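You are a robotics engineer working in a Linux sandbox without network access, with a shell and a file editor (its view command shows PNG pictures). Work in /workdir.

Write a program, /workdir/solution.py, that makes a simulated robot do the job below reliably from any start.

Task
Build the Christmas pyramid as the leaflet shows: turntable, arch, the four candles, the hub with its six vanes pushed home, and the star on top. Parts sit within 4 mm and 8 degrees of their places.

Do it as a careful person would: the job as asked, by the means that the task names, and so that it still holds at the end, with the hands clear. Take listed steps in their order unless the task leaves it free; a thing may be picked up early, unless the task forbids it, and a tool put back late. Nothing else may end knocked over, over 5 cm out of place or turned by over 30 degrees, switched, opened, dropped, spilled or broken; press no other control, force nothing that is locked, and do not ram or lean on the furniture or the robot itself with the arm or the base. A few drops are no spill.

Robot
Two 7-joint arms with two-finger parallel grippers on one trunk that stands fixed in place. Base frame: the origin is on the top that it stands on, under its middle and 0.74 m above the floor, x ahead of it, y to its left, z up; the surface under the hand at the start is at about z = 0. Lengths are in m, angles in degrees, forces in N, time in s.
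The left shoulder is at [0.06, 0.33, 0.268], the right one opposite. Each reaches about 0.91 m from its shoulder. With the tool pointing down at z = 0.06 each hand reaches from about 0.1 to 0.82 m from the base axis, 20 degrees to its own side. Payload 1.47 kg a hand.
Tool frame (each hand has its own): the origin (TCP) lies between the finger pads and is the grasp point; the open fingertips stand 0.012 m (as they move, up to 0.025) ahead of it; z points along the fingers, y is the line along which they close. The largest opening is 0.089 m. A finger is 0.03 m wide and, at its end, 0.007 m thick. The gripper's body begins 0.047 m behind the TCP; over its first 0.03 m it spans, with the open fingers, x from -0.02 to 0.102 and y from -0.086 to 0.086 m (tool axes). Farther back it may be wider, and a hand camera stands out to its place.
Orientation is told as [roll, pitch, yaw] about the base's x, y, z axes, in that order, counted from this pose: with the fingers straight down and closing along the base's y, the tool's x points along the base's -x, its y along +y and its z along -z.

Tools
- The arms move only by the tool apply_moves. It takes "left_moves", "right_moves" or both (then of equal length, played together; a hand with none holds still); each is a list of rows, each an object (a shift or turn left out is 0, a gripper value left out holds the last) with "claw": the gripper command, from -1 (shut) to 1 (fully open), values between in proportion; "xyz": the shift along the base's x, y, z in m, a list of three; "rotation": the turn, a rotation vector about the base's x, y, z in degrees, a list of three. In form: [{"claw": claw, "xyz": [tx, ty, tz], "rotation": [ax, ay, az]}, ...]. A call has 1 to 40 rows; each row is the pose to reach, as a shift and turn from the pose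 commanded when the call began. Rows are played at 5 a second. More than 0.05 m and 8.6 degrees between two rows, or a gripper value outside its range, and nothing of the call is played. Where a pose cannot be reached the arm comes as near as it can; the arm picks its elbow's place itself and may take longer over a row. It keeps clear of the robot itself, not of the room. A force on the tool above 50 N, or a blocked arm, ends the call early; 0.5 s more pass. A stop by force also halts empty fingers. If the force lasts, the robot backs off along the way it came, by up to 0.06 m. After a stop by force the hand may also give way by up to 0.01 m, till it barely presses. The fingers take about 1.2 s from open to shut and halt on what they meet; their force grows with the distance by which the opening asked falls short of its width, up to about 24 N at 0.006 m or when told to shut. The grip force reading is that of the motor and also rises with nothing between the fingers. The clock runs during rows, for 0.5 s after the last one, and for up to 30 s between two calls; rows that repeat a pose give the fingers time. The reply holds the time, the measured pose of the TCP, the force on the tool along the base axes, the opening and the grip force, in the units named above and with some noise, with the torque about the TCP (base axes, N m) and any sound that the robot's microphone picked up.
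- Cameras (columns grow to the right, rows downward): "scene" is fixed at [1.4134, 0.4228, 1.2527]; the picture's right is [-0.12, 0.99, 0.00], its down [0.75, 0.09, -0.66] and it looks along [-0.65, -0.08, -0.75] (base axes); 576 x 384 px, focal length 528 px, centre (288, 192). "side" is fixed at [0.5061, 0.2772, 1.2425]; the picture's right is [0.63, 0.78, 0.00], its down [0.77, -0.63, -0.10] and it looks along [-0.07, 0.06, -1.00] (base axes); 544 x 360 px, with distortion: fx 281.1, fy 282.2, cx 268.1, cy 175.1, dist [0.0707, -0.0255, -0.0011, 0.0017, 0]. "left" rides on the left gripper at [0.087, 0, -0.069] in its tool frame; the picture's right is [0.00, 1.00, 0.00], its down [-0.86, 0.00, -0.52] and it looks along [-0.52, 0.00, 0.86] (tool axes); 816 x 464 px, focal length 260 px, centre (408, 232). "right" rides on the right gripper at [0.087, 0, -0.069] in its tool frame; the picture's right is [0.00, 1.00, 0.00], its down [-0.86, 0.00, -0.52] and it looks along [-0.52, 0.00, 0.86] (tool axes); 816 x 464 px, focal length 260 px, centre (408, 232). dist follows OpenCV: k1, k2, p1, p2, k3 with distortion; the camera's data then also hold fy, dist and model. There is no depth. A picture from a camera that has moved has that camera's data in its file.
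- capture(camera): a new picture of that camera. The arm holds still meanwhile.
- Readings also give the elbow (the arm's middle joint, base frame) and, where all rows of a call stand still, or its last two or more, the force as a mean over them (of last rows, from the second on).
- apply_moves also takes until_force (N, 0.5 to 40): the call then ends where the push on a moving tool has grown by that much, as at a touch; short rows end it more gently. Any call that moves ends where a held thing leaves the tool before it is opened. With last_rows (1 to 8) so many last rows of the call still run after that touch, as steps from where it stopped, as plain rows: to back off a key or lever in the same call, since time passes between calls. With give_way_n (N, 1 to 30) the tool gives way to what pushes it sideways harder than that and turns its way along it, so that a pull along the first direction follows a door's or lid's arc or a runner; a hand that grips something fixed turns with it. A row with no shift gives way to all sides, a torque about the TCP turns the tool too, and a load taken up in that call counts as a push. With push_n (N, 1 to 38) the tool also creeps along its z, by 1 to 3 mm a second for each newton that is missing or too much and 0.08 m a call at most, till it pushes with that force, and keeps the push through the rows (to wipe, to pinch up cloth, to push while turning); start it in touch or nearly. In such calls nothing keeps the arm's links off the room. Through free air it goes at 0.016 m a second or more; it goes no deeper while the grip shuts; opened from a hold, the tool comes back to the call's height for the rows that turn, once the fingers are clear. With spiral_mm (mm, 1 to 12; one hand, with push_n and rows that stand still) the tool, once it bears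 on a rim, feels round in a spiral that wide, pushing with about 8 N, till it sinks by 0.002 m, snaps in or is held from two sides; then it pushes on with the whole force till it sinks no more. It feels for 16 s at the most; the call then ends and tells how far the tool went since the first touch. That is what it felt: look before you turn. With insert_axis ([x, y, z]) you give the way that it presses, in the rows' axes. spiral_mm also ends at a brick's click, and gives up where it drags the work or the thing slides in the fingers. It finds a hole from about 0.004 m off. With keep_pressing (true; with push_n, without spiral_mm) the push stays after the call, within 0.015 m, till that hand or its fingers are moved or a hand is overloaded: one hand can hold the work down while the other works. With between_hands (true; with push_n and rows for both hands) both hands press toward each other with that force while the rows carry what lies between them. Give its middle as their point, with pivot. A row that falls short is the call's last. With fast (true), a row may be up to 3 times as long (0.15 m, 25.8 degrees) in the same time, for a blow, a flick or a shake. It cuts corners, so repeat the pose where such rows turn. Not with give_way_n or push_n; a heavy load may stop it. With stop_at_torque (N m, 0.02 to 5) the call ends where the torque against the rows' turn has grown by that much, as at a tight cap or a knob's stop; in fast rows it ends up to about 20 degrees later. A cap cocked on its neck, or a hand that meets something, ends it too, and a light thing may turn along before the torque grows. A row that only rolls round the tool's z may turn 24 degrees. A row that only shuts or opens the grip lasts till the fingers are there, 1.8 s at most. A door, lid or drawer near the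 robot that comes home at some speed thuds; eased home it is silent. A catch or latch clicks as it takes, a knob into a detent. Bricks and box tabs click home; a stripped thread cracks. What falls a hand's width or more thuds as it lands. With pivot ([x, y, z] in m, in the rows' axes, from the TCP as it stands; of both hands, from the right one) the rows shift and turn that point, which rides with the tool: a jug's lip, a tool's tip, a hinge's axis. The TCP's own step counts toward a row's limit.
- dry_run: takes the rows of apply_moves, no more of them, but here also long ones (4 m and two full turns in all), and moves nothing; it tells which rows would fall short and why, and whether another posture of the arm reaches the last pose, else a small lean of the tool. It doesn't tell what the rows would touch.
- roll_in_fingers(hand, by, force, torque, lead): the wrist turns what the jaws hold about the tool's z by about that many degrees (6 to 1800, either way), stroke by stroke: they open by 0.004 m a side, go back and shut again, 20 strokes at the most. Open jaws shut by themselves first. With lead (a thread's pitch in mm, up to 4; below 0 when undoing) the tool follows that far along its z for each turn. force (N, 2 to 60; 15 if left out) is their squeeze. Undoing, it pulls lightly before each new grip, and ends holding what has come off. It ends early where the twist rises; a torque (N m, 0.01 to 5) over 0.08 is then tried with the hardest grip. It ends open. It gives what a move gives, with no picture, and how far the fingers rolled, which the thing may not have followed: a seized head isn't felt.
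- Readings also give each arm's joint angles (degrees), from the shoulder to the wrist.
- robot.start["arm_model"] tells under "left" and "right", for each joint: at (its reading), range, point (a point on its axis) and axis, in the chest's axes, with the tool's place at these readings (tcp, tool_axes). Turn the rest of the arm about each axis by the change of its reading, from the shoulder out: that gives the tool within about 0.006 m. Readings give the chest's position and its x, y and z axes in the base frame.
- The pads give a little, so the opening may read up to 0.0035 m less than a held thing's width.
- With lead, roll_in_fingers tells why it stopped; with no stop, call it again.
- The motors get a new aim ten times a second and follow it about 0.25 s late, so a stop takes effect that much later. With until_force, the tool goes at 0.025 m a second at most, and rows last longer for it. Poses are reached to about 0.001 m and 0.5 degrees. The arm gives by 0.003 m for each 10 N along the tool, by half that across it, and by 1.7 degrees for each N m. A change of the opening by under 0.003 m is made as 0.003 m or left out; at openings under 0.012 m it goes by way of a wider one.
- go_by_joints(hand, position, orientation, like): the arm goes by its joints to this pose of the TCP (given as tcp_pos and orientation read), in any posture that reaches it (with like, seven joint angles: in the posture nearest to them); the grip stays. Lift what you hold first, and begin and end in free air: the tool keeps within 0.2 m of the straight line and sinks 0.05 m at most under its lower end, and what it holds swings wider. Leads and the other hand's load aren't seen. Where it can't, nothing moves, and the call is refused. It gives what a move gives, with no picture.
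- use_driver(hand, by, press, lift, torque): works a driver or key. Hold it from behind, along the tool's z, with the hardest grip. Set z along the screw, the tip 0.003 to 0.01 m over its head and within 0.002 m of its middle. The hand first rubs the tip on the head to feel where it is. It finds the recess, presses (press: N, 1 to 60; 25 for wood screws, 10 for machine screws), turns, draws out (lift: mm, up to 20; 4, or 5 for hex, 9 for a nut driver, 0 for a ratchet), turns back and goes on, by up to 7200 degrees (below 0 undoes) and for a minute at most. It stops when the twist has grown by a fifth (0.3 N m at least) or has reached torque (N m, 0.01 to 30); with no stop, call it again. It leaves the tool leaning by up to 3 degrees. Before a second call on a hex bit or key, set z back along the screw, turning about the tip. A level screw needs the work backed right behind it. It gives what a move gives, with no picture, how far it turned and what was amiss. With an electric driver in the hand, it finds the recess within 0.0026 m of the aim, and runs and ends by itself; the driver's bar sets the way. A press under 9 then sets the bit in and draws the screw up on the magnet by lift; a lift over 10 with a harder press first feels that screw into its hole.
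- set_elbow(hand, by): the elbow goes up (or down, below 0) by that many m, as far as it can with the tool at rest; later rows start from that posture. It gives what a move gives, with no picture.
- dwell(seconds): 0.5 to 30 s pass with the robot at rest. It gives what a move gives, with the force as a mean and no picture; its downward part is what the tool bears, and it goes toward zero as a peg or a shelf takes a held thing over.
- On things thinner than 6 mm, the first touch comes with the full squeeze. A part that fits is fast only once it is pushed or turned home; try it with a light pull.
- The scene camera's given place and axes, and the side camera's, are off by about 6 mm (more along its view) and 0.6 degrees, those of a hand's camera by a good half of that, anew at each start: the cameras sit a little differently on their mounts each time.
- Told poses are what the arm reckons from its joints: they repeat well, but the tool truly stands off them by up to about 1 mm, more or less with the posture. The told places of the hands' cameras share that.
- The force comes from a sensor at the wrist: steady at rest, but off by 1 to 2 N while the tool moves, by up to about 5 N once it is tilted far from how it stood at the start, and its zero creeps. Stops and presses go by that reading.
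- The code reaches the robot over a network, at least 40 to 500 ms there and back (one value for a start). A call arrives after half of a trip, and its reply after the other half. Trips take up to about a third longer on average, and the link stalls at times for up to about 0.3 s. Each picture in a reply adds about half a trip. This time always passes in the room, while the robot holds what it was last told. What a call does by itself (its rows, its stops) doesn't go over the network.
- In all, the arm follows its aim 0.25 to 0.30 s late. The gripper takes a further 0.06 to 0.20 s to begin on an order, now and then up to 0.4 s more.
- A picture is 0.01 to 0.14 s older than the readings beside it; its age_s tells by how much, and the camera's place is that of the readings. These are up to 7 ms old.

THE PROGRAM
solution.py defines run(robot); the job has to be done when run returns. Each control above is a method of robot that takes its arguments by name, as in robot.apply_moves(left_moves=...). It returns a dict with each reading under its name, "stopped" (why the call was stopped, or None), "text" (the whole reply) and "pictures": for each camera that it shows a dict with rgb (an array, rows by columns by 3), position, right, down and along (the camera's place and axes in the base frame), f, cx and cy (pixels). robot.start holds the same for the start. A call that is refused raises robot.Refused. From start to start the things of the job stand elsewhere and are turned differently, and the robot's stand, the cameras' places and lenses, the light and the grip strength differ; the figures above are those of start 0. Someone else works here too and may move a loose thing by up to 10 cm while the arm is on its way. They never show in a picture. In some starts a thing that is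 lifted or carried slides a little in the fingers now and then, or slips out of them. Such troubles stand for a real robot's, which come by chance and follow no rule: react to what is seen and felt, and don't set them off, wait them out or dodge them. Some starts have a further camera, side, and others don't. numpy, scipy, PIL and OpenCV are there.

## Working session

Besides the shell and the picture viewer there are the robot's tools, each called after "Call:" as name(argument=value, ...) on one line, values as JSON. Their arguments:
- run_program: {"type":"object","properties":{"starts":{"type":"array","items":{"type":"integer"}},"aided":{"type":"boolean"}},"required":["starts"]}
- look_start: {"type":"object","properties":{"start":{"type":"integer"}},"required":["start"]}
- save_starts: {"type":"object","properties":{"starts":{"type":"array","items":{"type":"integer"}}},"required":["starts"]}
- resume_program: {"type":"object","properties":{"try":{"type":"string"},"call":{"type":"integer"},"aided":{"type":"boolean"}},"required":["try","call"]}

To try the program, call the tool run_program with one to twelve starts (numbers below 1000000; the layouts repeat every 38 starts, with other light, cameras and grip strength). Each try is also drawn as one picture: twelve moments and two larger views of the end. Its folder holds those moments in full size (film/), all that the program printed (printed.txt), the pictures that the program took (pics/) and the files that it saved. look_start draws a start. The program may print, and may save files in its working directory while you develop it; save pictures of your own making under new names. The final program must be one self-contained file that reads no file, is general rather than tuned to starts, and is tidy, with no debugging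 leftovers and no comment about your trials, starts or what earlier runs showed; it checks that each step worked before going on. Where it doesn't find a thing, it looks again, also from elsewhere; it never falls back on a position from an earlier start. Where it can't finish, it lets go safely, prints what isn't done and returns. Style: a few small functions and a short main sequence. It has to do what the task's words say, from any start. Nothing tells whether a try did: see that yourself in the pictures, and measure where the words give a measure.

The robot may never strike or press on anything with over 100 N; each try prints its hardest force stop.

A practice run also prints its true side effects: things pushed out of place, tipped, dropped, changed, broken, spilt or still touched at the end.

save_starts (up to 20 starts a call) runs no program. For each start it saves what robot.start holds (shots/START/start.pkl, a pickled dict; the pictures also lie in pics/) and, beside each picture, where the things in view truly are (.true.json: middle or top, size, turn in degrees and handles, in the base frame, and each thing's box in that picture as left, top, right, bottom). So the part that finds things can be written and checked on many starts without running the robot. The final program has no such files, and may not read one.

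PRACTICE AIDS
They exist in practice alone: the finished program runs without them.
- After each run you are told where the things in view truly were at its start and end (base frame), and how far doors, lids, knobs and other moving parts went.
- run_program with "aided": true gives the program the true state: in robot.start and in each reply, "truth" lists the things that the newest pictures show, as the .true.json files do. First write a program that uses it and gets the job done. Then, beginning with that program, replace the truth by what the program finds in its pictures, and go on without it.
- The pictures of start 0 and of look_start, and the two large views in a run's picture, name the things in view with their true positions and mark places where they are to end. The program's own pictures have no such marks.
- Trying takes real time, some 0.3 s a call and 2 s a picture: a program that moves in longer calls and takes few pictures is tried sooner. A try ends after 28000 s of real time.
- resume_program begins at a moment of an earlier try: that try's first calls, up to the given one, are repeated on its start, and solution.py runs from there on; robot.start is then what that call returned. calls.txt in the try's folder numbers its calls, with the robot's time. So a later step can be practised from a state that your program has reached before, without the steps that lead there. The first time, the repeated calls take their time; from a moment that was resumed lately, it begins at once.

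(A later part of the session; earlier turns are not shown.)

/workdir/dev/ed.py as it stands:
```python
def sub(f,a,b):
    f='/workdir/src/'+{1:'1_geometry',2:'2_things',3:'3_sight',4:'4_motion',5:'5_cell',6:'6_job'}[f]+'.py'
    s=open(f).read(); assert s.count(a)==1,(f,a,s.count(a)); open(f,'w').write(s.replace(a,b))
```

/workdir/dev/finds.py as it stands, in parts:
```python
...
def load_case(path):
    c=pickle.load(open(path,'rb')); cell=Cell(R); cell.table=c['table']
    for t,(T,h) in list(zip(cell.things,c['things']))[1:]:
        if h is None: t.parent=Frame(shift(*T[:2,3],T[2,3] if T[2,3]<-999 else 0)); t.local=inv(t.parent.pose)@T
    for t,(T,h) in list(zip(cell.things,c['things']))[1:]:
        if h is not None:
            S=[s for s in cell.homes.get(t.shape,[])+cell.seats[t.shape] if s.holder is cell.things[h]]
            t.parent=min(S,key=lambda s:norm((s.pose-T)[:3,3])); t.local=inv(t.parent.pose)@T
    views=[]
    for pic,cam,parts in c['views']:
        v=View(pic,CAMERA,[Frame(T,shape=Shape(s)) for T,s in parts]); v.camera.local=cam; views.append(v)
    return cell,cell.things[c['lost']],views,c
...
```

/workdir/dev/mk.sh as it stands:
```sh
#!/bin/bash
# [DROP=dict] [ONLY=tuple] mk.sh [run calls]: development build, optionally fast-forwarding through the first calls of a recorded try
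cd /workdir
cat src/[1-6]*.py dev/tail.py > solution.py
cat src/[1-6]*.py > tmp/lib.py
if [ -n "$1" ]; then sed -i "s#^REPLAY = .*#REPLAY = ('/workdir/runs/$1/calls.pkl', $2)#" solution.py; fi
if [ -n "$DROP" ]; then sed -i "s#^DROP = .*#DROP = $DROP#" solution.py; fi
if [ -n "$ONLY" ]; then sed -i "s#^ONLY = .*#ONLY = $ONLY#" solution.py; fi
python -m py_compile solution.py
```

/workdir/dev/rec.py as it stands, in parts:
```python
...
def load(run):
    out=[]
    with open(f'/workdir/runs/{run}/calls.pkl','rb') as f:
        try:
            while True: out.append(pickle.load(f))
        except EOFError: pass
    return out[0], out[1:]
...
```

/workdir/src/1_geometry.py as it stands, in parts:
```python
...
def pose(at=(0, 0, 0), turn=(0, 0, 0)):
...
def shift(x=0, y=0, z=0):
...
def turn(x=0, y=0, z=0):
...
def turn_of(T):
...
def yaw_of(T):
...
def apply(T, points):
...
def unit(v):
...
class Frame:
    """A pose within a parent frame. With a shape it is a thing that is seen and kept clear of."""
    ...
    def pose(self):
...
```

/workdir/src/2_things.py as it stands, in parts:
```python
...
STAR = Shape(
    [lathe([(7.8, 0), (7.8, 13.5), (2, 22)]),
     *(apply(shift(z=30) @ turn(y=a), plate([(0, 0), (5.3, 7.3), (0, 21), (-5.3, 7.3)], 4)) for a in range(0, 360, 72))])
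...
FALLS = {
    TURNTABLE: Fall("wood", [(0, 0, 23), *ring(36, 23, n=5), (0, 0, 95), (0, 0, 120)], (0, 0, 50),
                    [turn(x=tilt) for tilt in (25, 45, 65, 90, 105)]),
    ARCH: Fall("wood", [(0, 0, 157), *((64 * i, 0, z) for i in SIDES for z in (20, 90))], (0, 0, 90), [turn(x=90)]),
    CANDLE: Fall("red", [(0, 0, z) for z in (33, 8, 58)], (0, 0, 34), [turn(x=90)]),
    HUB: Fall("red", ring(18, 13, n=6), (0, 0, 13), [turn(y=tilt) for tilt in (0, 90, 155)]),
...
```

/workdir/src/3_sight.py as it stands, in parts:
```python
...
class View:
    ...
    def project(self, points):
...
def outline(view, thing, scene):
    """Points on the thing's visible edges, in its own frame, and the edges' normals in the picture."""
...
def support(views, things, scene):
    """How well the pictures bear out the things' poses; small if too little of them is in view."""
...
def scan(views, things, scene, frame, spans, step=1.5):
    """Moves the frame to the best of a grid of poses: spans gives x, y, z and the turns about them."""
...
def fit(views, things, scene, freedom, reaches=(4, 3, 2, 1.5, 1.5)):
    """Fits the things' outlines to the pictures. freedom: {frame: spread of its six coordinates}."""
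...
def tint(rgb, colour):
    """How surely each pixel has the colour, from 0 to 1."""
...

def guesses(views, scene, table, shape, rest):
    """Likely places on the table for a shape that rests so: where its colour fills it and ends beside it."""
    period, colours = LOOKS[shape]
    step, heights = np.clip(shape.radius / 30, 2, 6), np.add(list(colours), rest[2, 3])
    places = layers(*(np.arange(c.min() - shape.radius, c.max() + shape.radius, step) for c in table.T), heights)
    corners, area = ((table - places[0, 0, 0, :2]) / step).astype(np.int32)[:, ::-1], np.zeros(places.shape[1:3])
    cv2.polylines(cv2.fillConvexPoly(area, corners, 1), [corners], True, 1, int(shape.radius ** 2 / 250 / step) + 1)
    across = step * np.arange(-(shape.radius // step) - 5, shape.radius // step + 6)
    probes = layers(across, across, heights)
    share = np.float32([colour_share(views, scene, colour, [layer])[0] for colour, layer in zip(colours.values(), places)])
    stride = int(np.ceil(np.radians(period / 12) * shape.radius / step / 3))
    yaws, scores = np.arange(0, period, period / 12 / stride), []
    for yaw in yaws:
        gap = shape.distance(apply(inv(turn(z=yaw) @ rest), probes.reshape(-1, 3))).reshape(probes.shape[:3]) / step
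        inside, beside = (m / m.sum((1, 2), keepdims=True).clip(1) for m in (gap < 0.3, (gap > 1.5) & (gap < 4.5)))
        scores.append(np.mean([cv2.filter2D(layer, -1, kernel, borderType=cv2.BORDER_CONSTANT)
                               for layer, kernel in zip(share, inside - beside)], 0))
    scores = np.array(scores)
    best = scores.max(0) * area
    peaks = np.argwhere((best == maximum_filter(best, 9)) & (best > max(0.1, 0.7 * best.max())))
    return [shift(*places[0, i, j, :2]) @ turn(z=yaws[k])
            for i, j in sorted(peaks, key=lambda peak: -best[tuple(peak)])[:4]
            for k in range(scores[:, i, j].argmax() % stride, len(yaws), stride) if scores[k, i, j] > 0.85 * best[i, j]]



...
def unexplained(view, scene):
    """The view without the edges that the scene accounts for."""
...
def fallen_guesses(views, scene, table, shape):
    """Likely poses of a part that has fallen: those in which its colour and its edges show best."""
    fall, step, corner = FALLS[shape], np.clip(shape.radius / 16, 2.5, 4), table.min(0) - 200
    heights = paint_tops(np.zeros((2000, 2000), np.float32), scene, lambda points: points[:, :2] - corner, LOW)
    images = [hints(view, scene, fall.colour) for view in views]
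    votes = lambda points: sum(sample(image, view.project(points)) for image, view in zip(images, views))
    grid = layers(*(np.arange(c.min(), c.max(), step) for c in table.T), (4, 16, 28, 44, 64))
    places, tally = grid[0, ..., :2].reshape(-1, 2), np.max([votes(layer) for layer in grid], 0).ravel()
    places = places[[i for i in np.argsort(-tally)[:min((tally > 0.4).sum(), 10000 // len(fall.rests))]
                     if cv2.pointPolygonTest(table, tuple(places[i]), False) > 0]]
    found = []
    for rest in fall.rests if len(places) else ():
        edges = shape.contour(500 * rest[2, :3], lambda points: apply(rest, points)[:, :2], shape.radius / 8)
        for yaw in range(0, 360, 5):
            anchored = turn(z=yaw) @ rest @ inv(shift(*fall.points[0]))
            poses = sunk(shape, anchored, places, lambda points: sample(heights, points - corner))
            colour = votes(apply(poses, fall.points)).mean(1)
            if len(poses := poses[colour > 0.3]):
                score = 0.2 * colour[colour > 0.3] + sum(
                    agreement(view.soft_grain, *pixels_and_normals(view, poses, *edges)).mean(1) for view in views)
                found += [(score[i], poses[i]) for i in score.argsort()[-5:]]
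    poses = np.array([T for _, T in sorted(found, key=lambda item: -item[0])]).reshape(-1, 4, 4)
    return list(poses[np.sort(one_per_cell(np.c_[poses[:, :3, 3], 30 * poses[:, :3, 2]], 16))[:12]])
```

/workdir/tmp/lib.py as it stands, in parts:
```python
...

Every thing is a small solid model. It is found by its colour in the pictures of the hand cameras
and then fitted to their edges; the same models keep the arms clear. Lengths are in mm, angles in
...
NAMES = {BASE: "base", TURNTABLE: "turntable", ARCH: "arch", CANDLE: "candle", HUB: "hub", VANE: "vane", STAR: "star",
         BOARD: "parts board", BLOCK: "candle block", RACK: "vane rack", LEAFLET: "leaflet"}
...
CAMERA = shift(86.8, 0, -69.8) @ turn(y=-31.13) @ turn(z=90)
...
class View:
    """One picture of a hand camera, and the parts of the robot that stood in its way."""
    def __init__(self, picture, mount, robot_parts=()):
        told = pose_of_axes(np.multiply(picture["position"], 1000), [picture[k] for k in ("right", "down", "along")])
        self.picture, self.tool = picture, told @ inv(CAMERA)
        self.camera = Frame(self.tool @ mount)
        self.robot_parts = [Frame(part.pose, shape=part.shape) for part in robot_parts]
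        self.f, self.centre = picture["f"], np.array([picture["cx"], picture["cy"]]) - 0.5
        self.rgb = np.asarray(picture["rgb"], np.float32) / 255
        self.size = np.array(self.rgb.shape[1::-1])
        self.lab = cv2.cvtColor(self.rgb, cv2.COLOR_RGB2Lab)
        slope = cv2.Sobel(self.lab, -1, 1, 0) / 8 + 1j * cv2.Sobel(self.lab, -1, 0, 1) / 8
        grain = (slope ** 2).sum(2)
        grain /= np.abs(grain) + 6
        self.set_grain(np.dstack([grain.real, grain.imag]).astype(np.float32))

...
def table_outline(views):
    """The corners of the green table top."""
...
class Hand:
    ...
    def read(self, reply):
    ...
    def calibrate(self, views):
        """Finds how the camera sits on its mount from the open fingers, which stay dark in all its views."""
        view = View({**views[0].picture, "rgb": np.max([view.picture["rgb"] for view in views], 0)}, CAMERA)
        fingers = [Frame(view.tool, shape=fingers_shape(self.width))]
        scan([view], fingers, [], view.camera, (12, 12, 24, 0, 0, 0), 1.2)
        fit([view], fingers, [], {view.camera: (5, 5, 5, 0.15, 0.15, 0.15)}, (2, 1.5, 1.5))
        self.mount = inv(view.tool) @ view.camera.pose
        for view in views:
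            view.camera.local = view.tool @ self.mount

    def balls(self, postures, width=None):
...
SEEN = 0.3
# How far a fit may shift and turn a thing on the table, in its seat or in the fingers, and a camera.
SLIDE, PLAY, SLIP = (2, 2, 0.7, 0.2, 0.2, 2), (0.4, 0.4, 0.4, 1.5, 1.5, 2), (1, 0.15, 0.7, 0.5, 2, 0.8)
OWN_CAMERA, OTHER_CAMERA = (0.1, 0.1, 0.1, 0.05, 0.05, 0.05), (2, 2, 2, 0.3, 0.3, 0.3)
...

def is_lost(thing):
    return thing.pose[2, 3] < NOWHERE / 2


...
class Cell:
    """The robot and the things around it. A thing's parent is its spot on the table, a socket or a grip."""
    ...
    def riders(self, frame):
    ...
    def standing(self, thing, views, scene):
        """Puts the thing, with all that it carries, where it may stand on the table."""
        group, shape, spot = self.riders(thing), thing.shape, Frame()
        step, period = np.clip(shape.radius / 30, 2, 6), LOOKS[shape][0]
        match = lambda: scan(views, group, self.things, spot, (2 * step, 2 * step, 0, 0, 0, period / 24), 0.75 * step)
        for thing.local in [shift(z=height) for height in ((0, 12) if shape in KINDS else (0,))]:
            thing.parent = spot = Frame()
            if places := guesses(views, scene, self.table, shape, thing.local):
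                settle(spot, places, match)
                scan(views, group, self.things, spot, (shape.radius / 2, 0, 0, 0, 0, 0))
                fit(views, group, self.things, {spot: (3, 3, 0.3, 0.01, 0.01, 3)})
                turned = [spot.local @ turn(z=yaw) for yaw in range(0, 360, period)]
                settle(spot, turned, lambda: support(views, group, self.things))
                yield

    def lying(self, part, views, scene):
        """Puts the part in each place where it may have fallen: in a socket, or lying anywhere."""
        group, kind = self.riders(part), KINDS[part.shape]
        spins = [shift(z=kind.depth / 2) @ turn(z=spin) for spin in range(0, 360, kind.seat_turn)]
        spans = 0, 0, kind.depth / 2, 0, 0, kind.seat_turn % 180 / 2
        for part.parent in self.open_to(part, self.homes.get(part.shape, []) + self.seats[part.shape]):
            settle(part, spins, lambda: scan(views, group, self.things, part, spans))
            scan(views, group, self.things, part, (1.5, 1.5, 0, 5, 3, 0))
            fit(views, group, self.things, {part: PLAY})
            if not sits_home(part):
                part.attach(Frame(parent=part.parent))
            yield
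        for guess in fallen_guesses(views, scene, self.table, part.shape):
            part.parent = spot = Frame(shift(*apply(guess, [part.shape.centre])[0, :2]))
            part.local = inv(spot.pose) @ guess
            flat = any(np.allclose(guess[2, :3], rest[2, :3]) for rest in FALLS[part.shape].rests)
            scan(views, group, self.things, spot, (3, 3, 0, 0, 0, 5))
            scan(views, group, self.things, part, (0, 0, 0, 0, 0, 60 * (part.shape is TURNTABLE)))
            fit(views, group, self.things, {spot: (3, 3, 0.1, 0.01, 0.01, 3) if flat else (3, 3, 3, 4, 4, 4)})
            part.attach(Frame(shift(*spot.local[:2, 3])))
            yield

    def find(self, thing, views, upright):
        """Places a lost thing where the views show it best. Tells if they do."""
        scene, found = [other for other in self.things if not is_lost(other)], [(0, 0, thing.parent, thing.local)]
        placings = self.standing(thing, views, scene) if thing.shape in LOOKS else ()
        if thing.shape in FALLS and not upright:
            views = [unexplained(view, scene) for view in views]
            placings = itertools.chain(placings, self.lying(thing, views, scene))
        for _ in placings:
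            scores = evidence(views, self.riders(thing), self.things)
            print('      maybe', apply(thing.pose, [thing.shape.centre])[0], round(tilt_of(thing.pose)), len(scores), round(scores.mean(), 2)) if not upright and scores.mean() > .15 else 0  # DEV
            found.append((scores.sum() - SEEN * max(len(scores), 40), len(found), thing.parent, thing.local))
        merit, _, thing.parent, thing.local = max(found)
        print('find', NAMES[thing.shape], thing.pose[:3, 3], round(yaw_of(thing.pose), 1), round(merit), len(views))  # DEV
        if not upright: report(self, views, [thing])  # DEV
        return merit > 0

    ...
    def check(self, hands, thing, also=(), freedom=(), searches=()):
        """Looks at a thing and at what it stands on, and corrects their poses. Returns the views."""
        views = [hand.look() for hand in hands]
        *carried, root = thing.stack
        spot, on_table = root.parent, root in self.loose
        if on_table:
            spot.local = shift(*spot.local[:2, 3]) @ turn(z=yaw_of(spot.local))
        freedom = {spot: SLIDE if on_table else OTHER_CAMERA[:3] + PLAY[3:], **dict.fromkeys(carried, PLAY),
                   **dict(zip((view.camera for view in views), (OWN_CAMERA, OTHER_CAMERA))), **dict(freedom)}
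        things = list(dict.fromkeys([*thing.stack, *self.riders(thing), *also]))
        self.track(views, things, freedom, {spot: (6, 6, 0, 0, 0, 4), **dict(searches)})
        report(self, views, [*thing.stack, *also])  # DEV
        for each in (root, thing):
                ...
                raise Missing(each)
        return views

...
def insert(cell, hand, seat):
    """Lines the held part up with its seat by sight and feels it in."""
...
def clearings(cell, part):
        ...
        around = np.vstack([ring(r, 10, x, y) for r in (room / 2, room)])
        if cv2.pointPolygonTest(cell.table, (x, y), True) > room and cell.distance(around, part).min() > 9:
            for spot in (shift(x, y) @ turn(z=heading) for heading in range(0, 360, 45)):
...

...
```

```bash
cd /workdir && python - <<'E'
import sys; sys.path.insert(0,'dev')
from ed import sub
sub(3,'''def guesses(views''','''def inset(table, places):
    """How far each place lies inside the table's outline."""
    inward = unit(np.roll(table, -1, 0) - table)[:, ::-1] * (-1, 1)
    return (np.asarray(places)[..., :2] @ inward.T - (table * inward).sum(1)).min(-1)


def guesses(views''')
sub(3,'''    corners, area = ((table - places[0, 0, 0, :2]) / step).astype(np.int32)[:, ::-1], np.zeros(places.shape[1:3])
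    cv2.polylines(cv2.fillConvexPoly(area, corners, 1), [corners], True, 1, int(shape.radius ** 2 / 250 / step) + 1)
''','')
sub(3,"    best = scores.max(0) * area\n","    best = scores.max(0) * (inset(table, places[0]) > -shape.radius ** 2 / 500)\n")
sub(3,'''    places, tally = grid[0, ..., :2].reshape(-1, 2), np.max([votes(layer) for layer in grid], 0).ravel()
    places = places[[i for i in np.argsort(-tally)[:min((tally > 0.4).sum(), 10000 // len(fall.rests))]
                     if cv2.pointPolygonTest(table, tuple(places[i]), False) > 0]]
    found = []
''','''    tally = (np.max([votes(layer) for layer in grid], 0) * (inset(table, grid[0]) > 20)).ravel()
    likeliest = np.argsort(-tally)[:min((tally > 0.4).sum(), 20000 // len(fall.rests))]
    places, found = grid[0].reshape(-1, 3)[likeliest, :2], []
''')
sub(6,"cv2.pointPolygonTest(cell.table, (x, y), True) > room","inset(cell.table, (x, y)) > room")
sub(5,'''        if thing.shape in FALLS and not upright:
            views = [unexplained(view, scene) for view in views]
''','''        needed = SEEN
        if thing.shape in FALLS and not upright:
            views, needed = [unexplained(view, scene) for view in views], SEEN + 0.6 / len(views)
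''')
sub(5,"scores.sum() - SEEN * max(len(scores), 40)","scores.sum() - needed * max(len(scores), 40)")
f=open('dev/fake.py').read()
print('table' in f)
E
dev/mk.sh; export OMP_NUM_THREADS=1; (python dev/finds.py cases/030*turn* cases/030*arch* cases/030*candle* > tmp/o1.txt 2>&1 & python dev/finds.py cases/029_start23[35]* > tmp/o2.txt 2>&1; wait); cat tmp/o1.txt tmp/o2.txt
```

```text
True
030_start236_09_turntable [127. -24.  47.] 89 4:36s 8:60s 12:84s err [ 1.8  1.3 -1. ] tilt 90 support 0.42 
030_start237_09_turntable [148. 219.  26.] 104 4:33s err [-0.  -0.9  4.7] tilt 103 support 0.60 
030_start238_09_turntable [ 67. 213.  26.] 104 4:35s 8:51s err [0.8 0.7 0.9] tilt 105 support 0.46 
030_start239_09_turntable [487. 164.  98.] 0 4:34s err [0.7 0.2 0.2] tilt 0 support 0.64 
030_start239_10_arch [194.  16.  14.] 94 4:8s err [-0.2  0.5  0.3] tilt 96 support 0.73 
030_start239_11_candle [690. 464.   7.] 90 4:2s 8:5s 12:7s err [ 1.2 -0.6 -0.1] tilt 90 support 0.81 
029_start233_09_vane [337. 501.   2.] 180 4:15s err [ 1.1  0.8 -0.5] tilt 90 support 0.74 
029_start233_10_vane [444. 362.   8.] 28 4:17s err [ 0.8  0.7 -4.7] tilt 85 support 0.83 
029_start233_11_vane [411. 296.  22.] 0 4:16s err [ 0.5 -0.3 -0.7] tilt 90 support 0.73 
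029_start233_12_vane [555. 299.  55.] 84 4:16s 8:28s err [-116.    62.   -49.4] tilt 85 support 0.77 
029_start235_09_vane [490. 489.   2.] 0 4:14s err [-1.4  0.2 -0.5] tilt 90 support 0.87 
029_start235_10_vane [525. 362.   2.] 0 4:14s err [-0.5  0.4 -1.9] tilt 90 support 0.90 
029_start235_11_vane [385. 234.  37.] 26 4:14s err [-1.  -0.4 -1.8] tilt 102 support 0.86 
029_start235_12_vane [382. 222.  22.] 0 4:15s err [-0.2 -0.5 -0.6] tilt 90 support 0.89 
```

```bash
cd /workdir && cat > tmp/d2.py <<'E'
import sys; sys.path.insert(0,'/workdir/dev')
from finds import *
cell,thing,views,c=load_case(sys.argv[1]); true=np.array(c['true'][0]['centre'])*1000
scene=[t for t in cell.things if not is_lost(t)]; views=views[:4]; U=[unexplained(v,scene) for v in views]
for _ in cell.lying(thing,U,scene):
    if thing.holder is None: break
    e=apply(thing.pose,[thing.shape.centre])[0]-true
    print(e,thing.local[:3,3],turn_of(thing.local),support(U,[thing],cell.things),support(views,[thing],cell.things),[round(support([v],[thing],cell.things),2) for v in views])
    if norm(e)<20:
        ims=[]
        for v,u in zip(views,U):
            p=v.project([true])[0]; im=np.asarray(v.picture['rgb']).copy(); im[np.abs(u.grain).sum(2)==0]//=2
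            im=cv2.resize(cv2.getRectSubPix(im,(80,80),tuple(p.round()+.5)),None,fx=4,fy=4,interpolation=cv2.INTER_CUBIC)
            for q in (v.project(apply(thing.pose,outline(v,thing,cell.things)[0]))-p.round()+39.5)*4: cv2.circle(im,(int(q[0]),int(q[1])),1,(0,255,255),-1)
            ims.append(im)
        cv2.imwrite('/workdir/tmp/a.png',np.hstack(ims)[...,::-1])
E
OMP_NUM_THREADS=1 python tmp/d2.py cases/029_start233_12_vane.pkl
```

```text
[78.6 92.7 10.7] [-1.6 -0.  12. ] [-4.2 -1.5 -0.7] 0.05494885654253381 0.05141496821802105 [np.float64(-0.01), np.float64(-0.03), np.float64(0.1), np.float64(0.13)]
[35.1 43.5 -1.3] [ 1.4  1.5 -0.1] [0.1 2.  0.3] 0.08420954596822672 0.11472879675702752 [np.float64(0.06), np.float64(0.27), np.float64(0.01), np.float64(0.12)]
[ 1.2  2.4 13.7] [-1.5  1.4 15. ] [-0.5 -3.1 -1.4] 0.21955316777719888 0.2591788030914061 [np.float64(0.28), np.float64(0.13), np.float64(0.12), np.float64(0.51)]
[-130.7 -367.2  -41.4] [-1.5 -1.5 15. ] [-4.1 -2.8  2.2] 0.02884129884275899 -0.01111488218986368 [np.float64(-0.18), np.float64(0.0), np.float64(0.08), np.float64(0.13)]
[-103.7 -311.3  -39.9] [ 1.5 -1.5 15. ] [  -4.7    8.2 -179.7] 0.012043634357599902 -0.022199300907118726 [np.float64(0.07), np.float64(0.0), np.float64(-0.17), np.float64(-0.02)]
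[-142.  -248.6  -43.7] [ 1.5 -1.5 14.9] [  -4.4   -1.8 -179.9] -0.02361793871520515 -0.03505161063984311 [np.float64(-0.01), np.float64(0.01), np.float64(-0.07), np.float64(-0.08)]
[-207.  -266.2  -35.5] [-1.5 -1.5  0. ] [ -5.3  -8.  179.7] -0.037795133536602334 -0.12650380090314176 [np.float64(-0.12), np.float64(0.0), np.float64(-0.13), np.float64(0.0)]
[-245.2 -318.   -35.7] [-1.5 -1.5 15. ] [ -4.7  -7.8 179.8] -0.015960409848474008 -0.06743475997473598 [np.float64(-0.08), np.float64(0.0), np.float64(-0.06), np.float64(0.0)]
[-203.7 -376.4  -40.6] [-1.5 -1.5 15. ] [-1.  -0.1  0. ] 0.05641389668091093 0.02762730081240889 [np.float64(0.1), np.float64(0.0), np.float64(-0.07), np.float64(-0.05)]
```

View /workdir/tmp/a.png

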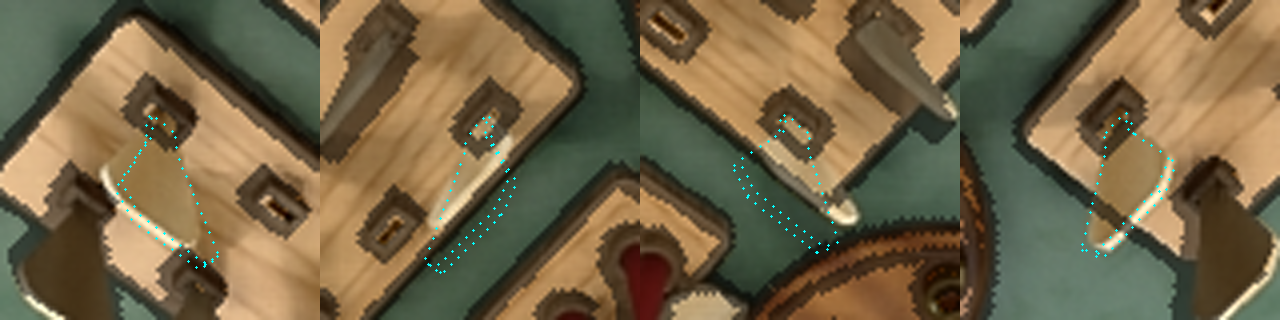

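```bash
cd /workdir && python - <<'E'
import sys; sys.path.insert(0,'dev')
from ed import sub
sub(5,'''            scan(views, group, self.things, part, (1.5, 1.5, 0, 5, 3, 0))
            fit(views, group, self.things, {part: PLAY})
''','''            scan(views, group, self.things, part, (0, 0, kind.depth, 6, 4, 0), 2)
            fit(views, group, self.things, {part: PLAY})
''')
E
dev/mk.sh; export OMP_NUM_THREADS=1; python tmp/d2.py cases/029_start233_12_vane.pkl | sed -n 3p; cat > tmp/d3.py <<'E'
import sys; sys.path.insert(0,'/workdir/dev')
from finds import *
cell,thing,views,c=load_case(sys.argv[1]); true=np.array(c['true'][0]['centre'])*1000; print(c['true'])
cell.find(thing,views,c['upright']); ims=[]
for v in views:
    p=v.project([true])[0]
    if not (0<p[0]<816 and 0<p[1]<464): continue
    im=cv2.resize(cv2.getRectSubPix(np.asarray(v.picture['rgb']),(50,50),tuple(p.round()+.5)),None,fx=5,fy=5,interpolation=cv2.INTER_CUBIC)
    t=cv2.resize(cv2.getRectSubPix((tint(v.rgb,'wood')*255).astype(np.uint8),(50,50),tuple(p.round()+.5)),None,fx=5,fy=5)
    for q in (v.project(apply(thing.pose,outline(v,thing,cell.things)[0]))-p.round()+24.5)*5: cv2.circle(im,(int(q[0]),int(q[1])),1,(0,255,255),-1)
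    ims.append(np.vstack([im,np.dstack([t]*3)]))
ims=ims[:12]
while len(ims)%6: ims.append(ims[0]*0)
cv2.imwrite('/workdir/tmp/a.png',np.vstack([np.hstack(ims[i:i+6]) for i in range(0,len(ims),6)])[...,::-1])
E
python tmp/d3.py cases/030_start236_08_star.pkl; grep -h "^find star" runs/02[4-9]*/log.txt runs/03*/log.txt | awk '{print $(NF-1)"/"$NF}' | tr '\n' ' '; grep "^find" runs/030_start236/log.txt | head -10
```

```text
[ 1.1 -1.1 -1.8] [-0.1 -0.1 -0.3] [-5.4 -1.1  0.2] 0.4267877052551706 0.5808994466382073 [np.float64(0.48), np.float64(0.56), np.float64(0.55), np.float64(0.7)]
[{'name': 'pyramid star', 'centre': [0.392, 0.064, 0.026], 'size': [0.04, 0.016, 0.051], 'yaw': 124.0, 'tilt': 0, 'foot_top_z': [0.0, 0.051]}]
find star [397.3  65.8   0. ] -56.7 6 13
44.7/0.45 -144.3/0.47 -43.8/0.49 35.0/0.47 -62.2/0.46 107.6/0.4 91.0/0.34 56.1/0.54 99.4/0.41 50.6/0.43 -5.2/0.48 31.1/0.55 34.4/0.54 -112.0/0.5 37.4/0.48 93.0/0.44 44.0/0.51 -147.1/0.43 44.4/0.53 79.8/0.51 40/9 19/9 62/9 63/9 16/9 145/9 0/9 6/13 136/9 71/9 58/9 find base [399.91 237.8    0.53] 45.1 904 9
find leaflet [400.37 659.45   2.17] 44.2 938 9
find vane rack [636.87 385.99   0.02] 40.0 454 9
find candle block [479.57 479.6    1.41] 46.0 649 9
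find parts board [192.11 113.46   0.74] 41.6 845 9
find turntable [169.58 -52.34   0.24] 70.4 353 9
find hub [322.92   5.86   0.5 ] -37.4 213 9
find star [    0.     0. -9999.] 0.0 0 9
find star [397.25  65.77   0.  ] -56.7 6 13
find turntable [  399.44   237.73 -9999.  ] 0.0 0 4
```

View /workdir/tmp/a.png

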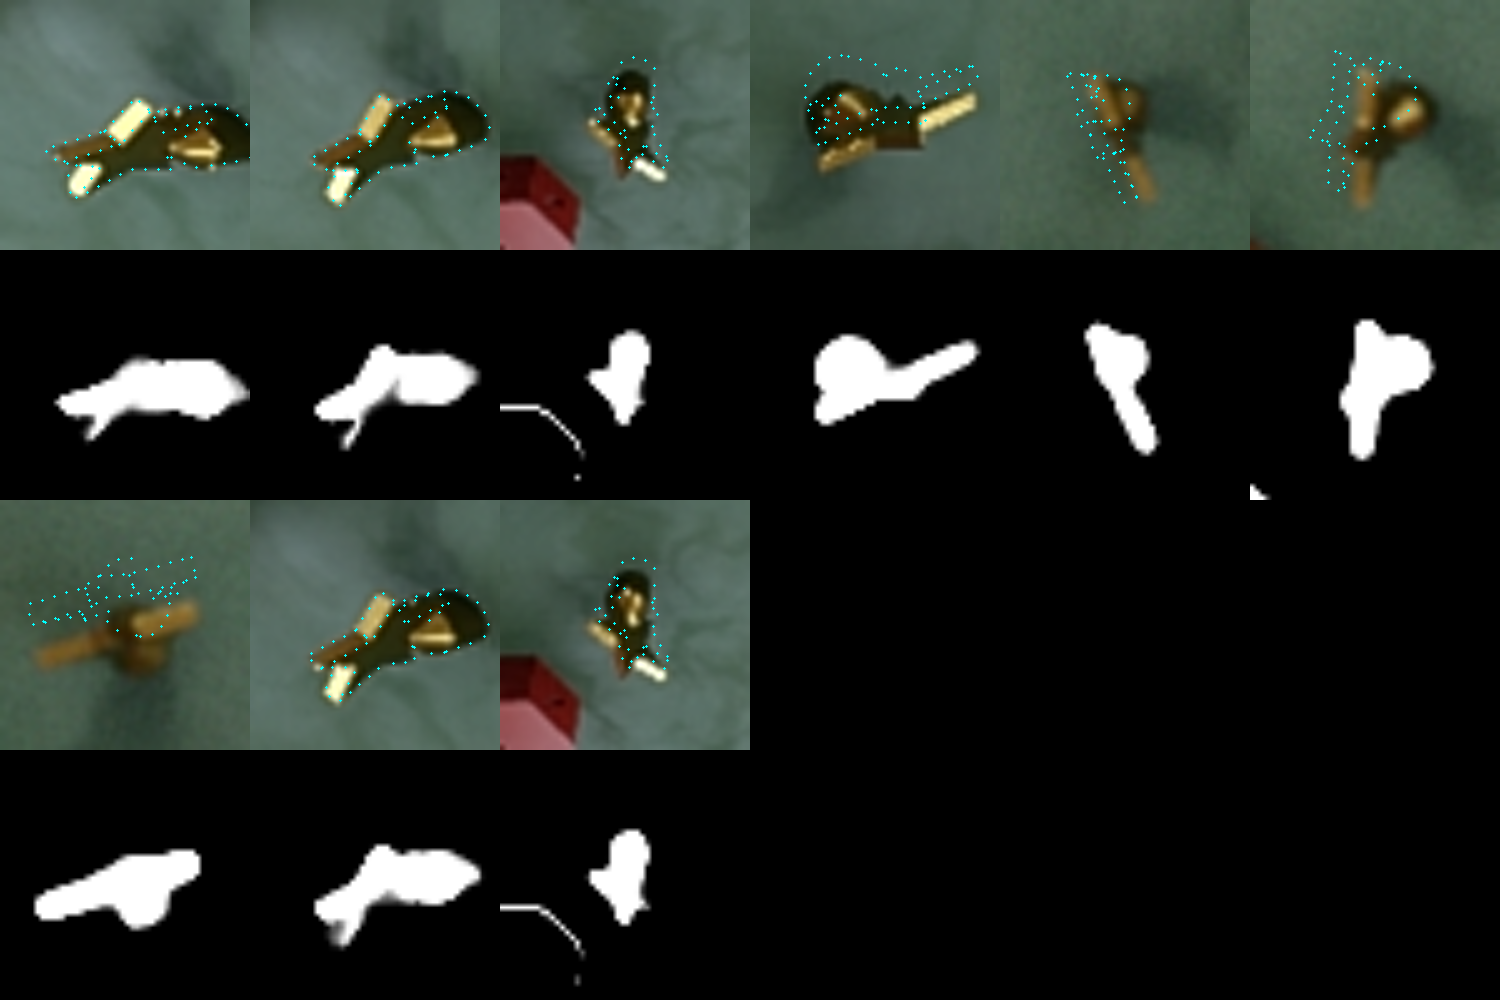

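```bash
cd /workdir && cat > tmp/d4.py <<'E'
import sys; sys.path.insert(0,'/workdir/dev')
from finds import *
cell,thing,views,c=load_case(sys.argv[1]); t=c['true'][0]; true=np.array(t['centre'])*1000; views=views[:9]
scene=[t for t in cell.things if not is_lost(t)]
for h in (0,12):
    print([(g[:2,3].round(1).tolist(),round(yaw_of(g))) for g in guesses(views,scene,cell.table,STAR,shift(z=h))])
thing.parent=spot=Frame(shift(*true[:2])@turn(z=t['yaw'])); thing.local=np.eye(4)
print(support(views,[thing],cell.things)); fit(views,[thing],cell.things,{spot:(3,3,.3,.01,.01,3)}); print(thing.pose[:3,3],support(views,[thing],cell.things),[round(float(support([v],[thing],cell.things)),2) for v in views])
for _ in cell.standing(thing,views,scene): print(thing.pose[:3,3],yaw_of(thing.pose),support(views,[thing],cell.things))
E
OMP_NUM_THREADS=1 python tmp/d4.py cases/030_start236_08_star.pkl; ls dev; sed -n 1,40p dev/off.py
```

```text
[([393.3, 63.3], 30), ([393.3, 63.3], 45), ([393.3, 63.3], 60), ([393.3, 63.3], 75), ([393.3, 63.3], 90), ([393.3, 63.3], 105), ([393.3, 63.3], 120), ([393.3, 63.3], 135), ([393.3, 63.3], 150)]
[([393.3, 61.3], 0), ([393.3, 61.3], 15), ([393.3, 61.3], 30), ([393.3, 61.3], 45), ([393.3, 61.3], 60), ([393.3, 61.3], 75), ([393.3, 61.3], 90), ([393.3, 61.3], 105), ([393.3, 61.3], 120), ([393.3, 61.3], 135), ([393.3, 61.3], 150), ([393.3, 61.3], 165), ([415.3, 435.3], 0), ([415.3, 435.3], 15), ([415.3, 435.3], 30), ([415.3, 435.3], 45), ([415.3, 435.3], 60), ([415.3, 435.3], 90), ([415.3, 435.3], 105), ([415.3, 435.3], 120), ([415.3, 435.3], 135), ([415.3, 435.3], 150), ([415.3, 435.3], 165), ([513.3, 543.3], 7), ([513.3, 543.3], 112), ([513.3, 543.3], 128), ([513.3, 543.3], 142), ([513.3, 543.3], 158), ([513.3, 543.3], 172), ([659.3, 463.3], 75), ([659.3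, 463.3], 90), ([659.3, 463.3], 105), ([659.3, 463.3], 120), ([659.3, 463.3], 135), ([659.3, 463.3], 150)]
0.24231446960922104
[392.4  65.1   0. ] 0.22265981955702993 [0.21, 0.14, 0.18, 0.21, 0.0, 0.0, 0.44, 0.25, 0.15]
[397.1  66.   -0. ] -55.96794165347032 0.2666879778477771
[521.1 536.4  12. ] -0.11715682452450349 0.15246160054691524
base.py
caps.py
cases.py
core.py
ed.py
ev.py
ex1.py
ex2.py
ex3.py
ex4.py
fake.py
finds.py
fits.py
kin.py
meas.py
mk.sh
off.py
p1.py
p2.py
p3.py
p4.py
p5.py
p6.py
p7.py
p8.py
rec.py
sheet.py
st.sh
sum.sh
survey.py
tail.py
truth.py
vis.py
import sys,time; sys.path.insert(0,'/workdir/dev'); sys.path.insert(0,'/workdir/tmp')
from rec import *; from lib import *
np.set_printoptions(precision=2, suppress=True, linewidth=200)
RUNS=['017_start24']+[f'018_start{s}' for s in (38,40,50,57,58,61,69,75)]
def draw(view,things,scene,scale=2,crop=None,colour=(255,0,255)):
    im=cv2.resize((view.rgb*255).astype(np.uint8),None,fx=scale,fy=scale,interpolation=cv2.INTER_CUBIC)
    for v,t,p,n in outlines([view],things,scene):
        for q in (view.project(apply(t.pose,p))+.5)*scale-.5:
            cv2.circle(im,(int(q[0]*16),int(q[1]*16)),8,colour,-1,cv2.LINE_AA,4)
    if crop is not None:
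        x0,y0,x1,y1=[int(c*scale) for c in crop]; pad=600
        im=np.pad(im,((pad,pad),(pad,pad),(0,0)))[y0+pad:y1+pad,x0+pad:x1+pad]
    return im
def sheet(ims,cols,out='/workdir/tmp/a.png'):
    H=max(i.shape[0] for i in ims); W=max(i.shape[1] for i in ims)
    ims=[np.pad(i,((0,H-i.shape[0]),(0,W-i.shape[1]),(0,0))) for i in ims]
    while len(ims)%cols: ims.append(ims[0]*0)
    cv2.imwrite(out,np.vstack([np.hstack(ims[i:i+cols]) for i in range(0,len(ims),cols)])[...,::-1])
def true_frames(run):
    out={}
    S={'pyramid base':BASE,'pyramid turntable':TURNTABLE,'pyramid arch':ARCH,'pyramid hub':HUB,'pyramid star':STAR,'pyramid candle':CANDLE,'candle block':BLOCK,'vane rack':RACK,'parts board':BOARD,'leaflet':LEAFLET,'pyramid vane':VANE}
    for k,v in truths(run).items():
        for i,t in enumerate(v):
            if k in S:
                c=np.array(t['centre'])*1000
                out[k+str(i)]=Frame(shift(c[0],c[1],t['foot_top_z'][0]*1000)@turn(z=t['yaw']),shape=S[k])
    return out
def calib(ps):
    v=View({**ps[0],'rgb':np.max([p['rgb'] for p in ps],0)},CAMERA); f=Frame(v.tool,shape=fingers_shape(88.7))
    scan([v],[f],[],v.camera,(12,12,24,0,0,0),1.2)
    fit([v],[f],[],{v.camera:(5,5,5,.15,.15,.15)},(2,1.5,1.5))
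    return inv(v.tool)@v.camera.pose
def views_of(run):
    P=pics(run); M={hand:calib([p for h,p in P if h==hand]) for hand in('left','right')}
    tl=lambda p:View(p,CAMERA).tool
    return [View(p,M[h],[Frame(tl(p),shape=fingers_shape(88.7)),Frame(tl(p),shape=gripper_shape(88.7))]) for h,p in P],[h for h,p in P]
```

```bash
cd /workdir && cp tmp/lib.py tmp/lib_before.py && python - <<'E'
import sys; sys.path.insert(0,'dev')
from ed import sub
sub(5,'''def is_lost(thing):''','''def flattened(spot):
    """Sets a spot flat on the table."""
    spot.local = shift(*spot.local[:2, 3]) @ turn(z=yaw_of(spot.local))
    return spot


def is_lost(thing):''')
sub(5,'''        if on_table:
            spot.local = shift(*spot.local[:2, 3]) @ turn(z=yaw_of(spot.local))
''','''        if on_table:
            flattened(spot)
''')
sub(5,'''    def find(self, thing, views, upright):
''','''    def align(self, views):
        """Makes the views agree with one another on the things that are known."""
        known = [thing for thing in self.loose if not is_lost(thing)]
        for view in views:
            view.camera.local = view.tool @ view.mount
        freedom = {**{view.camera: OTHER_CAMERA for view in views}, **{flattened(thing.parent): FLAT for thing in known}}
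        fit(views, [rider for thing in known for rider in self.riders(thing)], self.things, freedom)

    def find(self, thing, views, upright):
''')
sub(5,'''        """Places a lost thing where the views show it best. Tells if they do."""
''','''        """Places a lost thing where the views show it best. Tells if they do."""
        self.align(views)
''')
sub(5,'''SLIDE, PLAY, SLIP = (2, 2, 0.7, 0.2, 0.2, 2), (0.4''','''FLAT, SLIDE = (3, 3, 0.1, 0.01, 0.01, 3), (2, 2, 0.7, 0.2, 0.2, 2)
PLAY, SLIP = (0.4''')
sub(5,"{spot: (3, 3, 0.3, 0.01, 0.01, 3)}","{spot: FLAT}")
sub(5,"{spot: (3, 3, 0.1, 0.01, 0.01, 3) if flat","{spot: FLAT if flat")
sub(3,'''        self.picture, self.tool = picture, told @ inv(CAMERA)
''','''        self.picture, self.tool, self.mount = picture, told @ inv(CAMERA), mount
''')
sub(4,'''            view.camera.local = view.tool @ self.mount
''','''            view.mount, view.camera.local = self.mount, view.tool @ self.mount
''')
f=open('dev/finds.py').read()
f=f.replace("v.camera.local=cam;","v.camera.local=cam; v.mount=inv(v.tool)@cam;")
open('dev/finds.py','w').write(f)
E
dev/mk.sh; cat > dev/surv.py <<'E'
# surv.py lib run...: the survey of recorded tries, against the truth
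import sys,io,contextlib,importlib,time,pickle; sys.path.insert(0,'/workdir/dev'); sys.path.insert(0,'/workdir/tmp')
lib=importlib.import_module(sys.argv[1]); import numpy as np; lib.report=lambda *a:0
for run in sys.argv[2:]:
    with open(f'/workdir/runs/{run}/calls.pkl','rb') as f:
        start=pickle.load(f); caps=[]; T={}
        for t in start['truth']: T.setdefault(t['name'],t)
        while len(caps)<9:
            c=pickle.load(f)
            if isinstance(c[2],str): continue
            for t in c[2].get('truth',[]): T.setdefault(t['name'],t)
            if c[0]=='capture': caps.append(c)
    class R: pass
    R.start=start; cell=lib.Cell(R); views=[]
    for hand in cell.hands:
        own=[lib.View(c[2]['pictures'][hand.name],lib.CAMERA) for c in caps if c[1]['camera']==hand.name]
        for v in own: v.robot_parts=[lib.Frame(v.tool,shape=p.shape) for p in (hand.fingers,hand.housing)]
        hand.calibrate(own); views+=own
    cell.table=lib.table_outline(views); out=[]; t0=time.time()
    for thing in cell.loose:
        with contextlib.redirect_stdout(io.StringIO()): cell.find(thing,views,True)
    for thing in cell.loose:
        n=lib.NAMES[thing.shape]; t=[v for k,v in T.items() if k.endswith(n)]
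        if t: out.append(f"{n[-5:]} {np.linalg.norm((lib.apply(thing.pose,[thing.shape.centre])[0]-np.array(t[0]['centre'])*1000)[:2]):.1f}/{lib.support(views,[thing],cell.things):.2f}")
    print(run[4:],*out,f'{time.time()-t0:.0f}s',flush=True)
E
export OMP_NUM_THREADS=1; R="030_start236 030_start237 030_start238 030_start239 029_start233 029_start234 029_start235 028_start24 028_start69 028_start232"; python dev/surv.py lib_before $R > tmp/o1.txt 2>&1 & python dev/surv.py lib $R > tmp/o2.txt 2>&1; wait; cat tmp/o1.txt; echo; cat tmp/o2.txt
```

```text
start236 base 0.9/0.49 aflet 3.0/0.69 block 0.6/0.60 board 1.1/0.61 table 1.8/0.59 hub 1.1/0.53 star 397.2/0.00 21s
start237 base 1.0/0.74 aflet 0.4/0.76  rack 1.0/0.65 block 1.7/0.73 board 1.2/0.64 table 0.9/0.64 hub 0.8/0.79 star 0.6/0.58 19s
start238 base 1.4/0.70 aflet 0.9/0.77 block 0.4/0.68 board 1.2/0.65 table 1.5/0.61 hub 1.7/0.78 star 1.3/0.53 19s
start239 base 0.6/0.73 aflet 1.2/0.88 block 0.8/0.72 board 0.7/0.68 table 0.6/0.71 hub 0.8/0.80 star 0.8/0.45 20s
start233 base 0.7/0.66 aflet 1.7/0.73 block 1.7/0.65 board 1.2/0.65 table 1.8/0.67 hub 1.6/0.71 star 3.0/0.44 21s
start234 base 2.7/0.58 aflet 1.7/0.67 block 1.8/0.60 board 2.4/0.51 table 1.3/0.58 hub 1.6/0.65 star 1.7/0.34 20s
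start235 base 1.3/0.73 aflet 1.7/0.89 block 1.2/0.67 board 1.6/0.69 table 1.5/0.69 hub 0.5/0.82 star 0.8/0.56 16s
start24 base 1.2/0.65 aflet 3.0/0.77 block 0.9/0.66 board 1.7/0.66 table 1.4/0.55 hub 1.1/0.70 star 0.7/0.37 16s
start69 base 1.7/0.69 aflet 2.5/0.75 block 0.8/0.63 board 2.4/0.68 table 2.4/0.58 hub 2.1/0.72 star 2.8/0.48 15s
start232 base 0.9/0.64 aflet 2.3/0.85 block 1.2/0.65 board 2.7/0.69 table 3.0/0.59 hub 2.9/0.65 star 3.0/0.45 14s

start236 base 1.1/0.76 aflet 1.0/0.90 block 1.0/0.71 board 0.8/0.76 table 0.8/0.70 hub 0.8/0.82 star 0.8/0.57 29s
start237 base 0.6/0.78 aflet 0.6/0.85  rack 0.9/0.67 block 1.1/0.75 board 0.8/0.71 table 0.9/0.68 hub 0.5/0.83 star 1.1/0.64 27s
start238 base 1.2/0.79 aflet 1.6/0.82 block 1.1/0.74 board 0.7/0.76 table 0.9/0.70 hub 1.4/0.83 star 2.2/0.61 28s
start239 base 0.7/0.76 aflet 1.3/0.91 block 1.6/0.73 board 0.3/0.73 table 0.6/0.72 hub 0.6/0.82 star 0.8/0.53 28s
start233 base 1.0/0.79 aflet 1.5/0.83 block 1.5/0.74 board 0.4/0.72 table 0.9/0.74 hub 0.8/0.85 star 0.2/0.58 25s
start234 base 0.7/0.79 aflet 0.6/0.81 block 0.1/0.71 board 0.2/0.73 table 0.4/0.69 hub 0.5/0.84 star 0.5/0.62 21s
start235 base 0.6/0.77 aflet 1.6/0.90 block 0.5/0.71 board 1.4/0.71 table 1.0/0.69 hub 1.3/0.84 star 1.2/0.63 21s
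start24 base 0.9/0.76 aflet 0.9/0.93 block 1.4/0.73 board 0.4/0.76 table 1.2/0.67 hub 0.8/0.81 star 0.8/0.44 21s
start69 base 1.3/0.74 aflet 2.0/0.85 block 1.3/0.72 board 1.1/0.72 table 1.4/0.67 hub 1.0/0.82 star 1.9/0.51 21s
start232 base 1.1/0.73 aflet 2.3/0.91 block 1.9/0.68 board 0.4/0.73 table 0.4/0.63 hub 0.4/0.79 star 0.5/0.54 20s
```

```bash
cd /workdir && sed -n 27,75p runs/030_start238/log.txt | cut -c1-260; OMP_NUM_THREADS=1 python dev/ev.py 030_start238 | head
```

```text
===== turntable
choose turntable left 113 pitch 0 grip 0 pad [ 0. 10.] 32
   [19 75s/14.7] go_by_j right t=40.3 [ 369.6 -384.5  390.9] [-0.1, 0.2, 141.1] F [0.1, -0.2, 0.4] w 88.8 [-10 -30   0 118   0  92  29] 
   [20 77s/2.6] apply_m left t=42.7 [318.1 510.  390.6] [-0.2, 0.0, 134.8] F [-0.2, 0.2, 0.0] w 45.1  
   REFUSED go_by_joints it found no way there; nothing moved
   REFUSED go_by_joints it found no way there; nothing moved
   [21 80s/2.1] go_by_j left t=45.2 [154.4 219.6 385.8] [0.0, 0.2, 180.0] F [0.4, -0.1, 0.0] w 45.1 [-33 -78  19 130  23 124 -15] 
   REFUSED go_by_joints it found no way there; nothing moved
   REFUSED go_by_joints it found no way there; nothing moved
   [22 82s/1.1] go_by_j left t=46.5 [155.2 219.6 455.6] [0.1, 0.1, 179.9] F [0.3, 0.1, 0.0] w 45.1 [-34 -67  17 115  21 129 -13] 
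   REFUSED go_by_joints it found no way there; nothing moved
Trying again, as the left arm finds no way.
===== turntable
choose turntable left 125 pitch 0 grip 0 pad [ 0. 10.] 32
   REFUSED go_by_joints it found no way there; nothing moved
   [23 85s/1.2] go_by_j left t=48.4 [155.  219.9 525.3] [0.1, 0.1, 179.9] F [-0.1, 0.1, 0.4] w 45.1 [-35 -56  16  97  20 136 -11] 
   REFUSED go_by_joints it found no way there; nothing moved
   REFUSED go_by_joints it found no way there; nothing moved
   [24 88s/2.7] go_by_j left t=51.5 [187.1 251.3 492.5] [2.7, 11.0, -151.8] F [0.1, 0.1, 0.2] w 45.1 [-14 -61  13 113  11 116  27] the left forearm leant on something, up to 73 N | | | stopped (left hand): the arm was blocked (forearm on something outside); th
Trying again, as the left arm was stopped on its way.
===== turntable
choose turntable left 118 pitch 0 grip 0 pad [ 0. 10.] 32
   [25 91s/2.5] go_by_j left t=53.7 [400.6 245.4 501.1] [-10.3, 7.6, -172.4] F [-0.2, 0.2, 0.1] w 45.1 [-24 -23  32  91   0 104  15] | 
   REFUSED go_by_joints it found no way there; nothing moved
   [26 93s/1.4] go_by_j left t=55.1 [393.2 231.2 569.5] [-10.3, 8.0, -172.5] F [0.2, 0.3, 0.4] w 45.1 [-24 -12  39  68  -6 118  20] | 
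   REFUSED go_by_joints it found no way there; nothing moved
   [27 95s/1.8] go_by_j left t=57.5 [154.5 219.6 385.2] [0.0, -0.2, -89.9] F [0.4, 0.1, 0.3] w 45.1 [-37 -79  19 130  24 126  71] | 
   REFUSED go_by_joints it found no way there; nothing moved
   [28 97s/1.3] go_by_j left t=58.8 [155.  220.6 455.2] [0.0, -0.2, -90.0] F [0.1, 0.0, 0.0] w 45.1 [-38 -68  17 114  21 131  73] | 
   REFUSED go_by_joints it found no way there; nothing moved
   [29 98s/1.2] go_by_j left t=60.0 [154.7 219.3 496. ] [0.0, -0.1, -90.0] F [0.0, 0.2, -0.4] w 45.1 [-39 -62  17 104  21 134  74] | 
   REFUSED go_by_joints it found no way there; nothing moved
Trying again, as the left arm finds no way.
===== turntable
choose turntable left 82 pitch 10 grip 0 pad [ 0. 10.] 98
   [30 103s/3.2] go_by_j left t=63.3 [352.2 447.7 390.1] [-0.1, -0.3, -83.8] F [0.1, 0.3, 0.2] w 45.1 [-22 -30   0 118   0  92  74] | 
   [31 107s/3.7] go_by_j left t=66.0 [127.3  22.8 390.6] [0.0, 0.0, 141.1] F [0.0, 0.1, 0.3] w 45.1 [ 74 -30   2 118   1  92  37] | 
   [32 109s/1.9] go_by_j left t=67.7 [161.3 207.9 304.1] [0.1, -10.1, 119.9] F [-0.2, 0.2, 0.2] w 45.1 [113 -71 -29 142 -22 112  37] | 
   [33 110s/1.3] go_by_j left t=68.8 [155.6 217.9 235.4] [0.1, -10.2, 120.0] F [0.0, 0.0, 0.1] w 45.1 [106 -77 -32 156 -25 106  34] | 
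   [34 112s/1.8] capture left
   see turntable 0.75 [152.  218.9  -0.1] y-60.8 t0.2 e[-0.7  0.2 -0.1]
   [35 115s/2.7] apply_m left t=71.5 [152.5 217.  199.2] [0.1, -10.1, 120.0] F [-0.1, 0.1, 0.2] w 45.1  | 
   [36 117s/1.5] capture left
   see turntable 0.76 [152.  218.9  -0.1] y-60.8 t0.2 e[-0.8  0.2 -0.1]
   [37 119s/2.2] apply_m left t=74.6 [153.  217.5 174.9] [0.1, -10.1, 120.0] F [0.1, 0.3, 0.1] w 45.1  | 
   [38 121s/2.6] apply_m left t=76.2 [153.  217.4 174.8] [0.0, -10.1, 120.0] F [0.1, 0.1, 0.0] w 6.1  | 
   [39 125s/4.0] apply_m left t=78.8 [152.6 217.4 215.9] [0.0, -9.9, 119.0] F [0.1, 0.2, -0.6] w 6.1  | 
   [40 134s/5.6] go_by_j left t=82.9 [158.  207.5 285. ] [0.1, -9.9, 119.2] F [0.0, 0.2, -0.6] w 6.1 [104 -69 -27 147 -20 108  30] | 
   [41 137s/2.6] go_by_j left t=84.1 [152.3 217.4 366.1] [0.1, -9.8, 119.2] F [-0.1, 0.1, -0.7] w 6.1 [106 -64 -21 132 -15 117  30] | 
== 030_start238
  [43] turntable moved [153. 219.  98.] -> [ 68. 212.  27.] yaw 38.0
  [43] arch moved [183. 118.  94.] -> [194. 107.  93.] yaw 44.0
  [44] left EMPTY at [137.5 140.3 399.2] apply_moves t 88.1
  vane radii None
```

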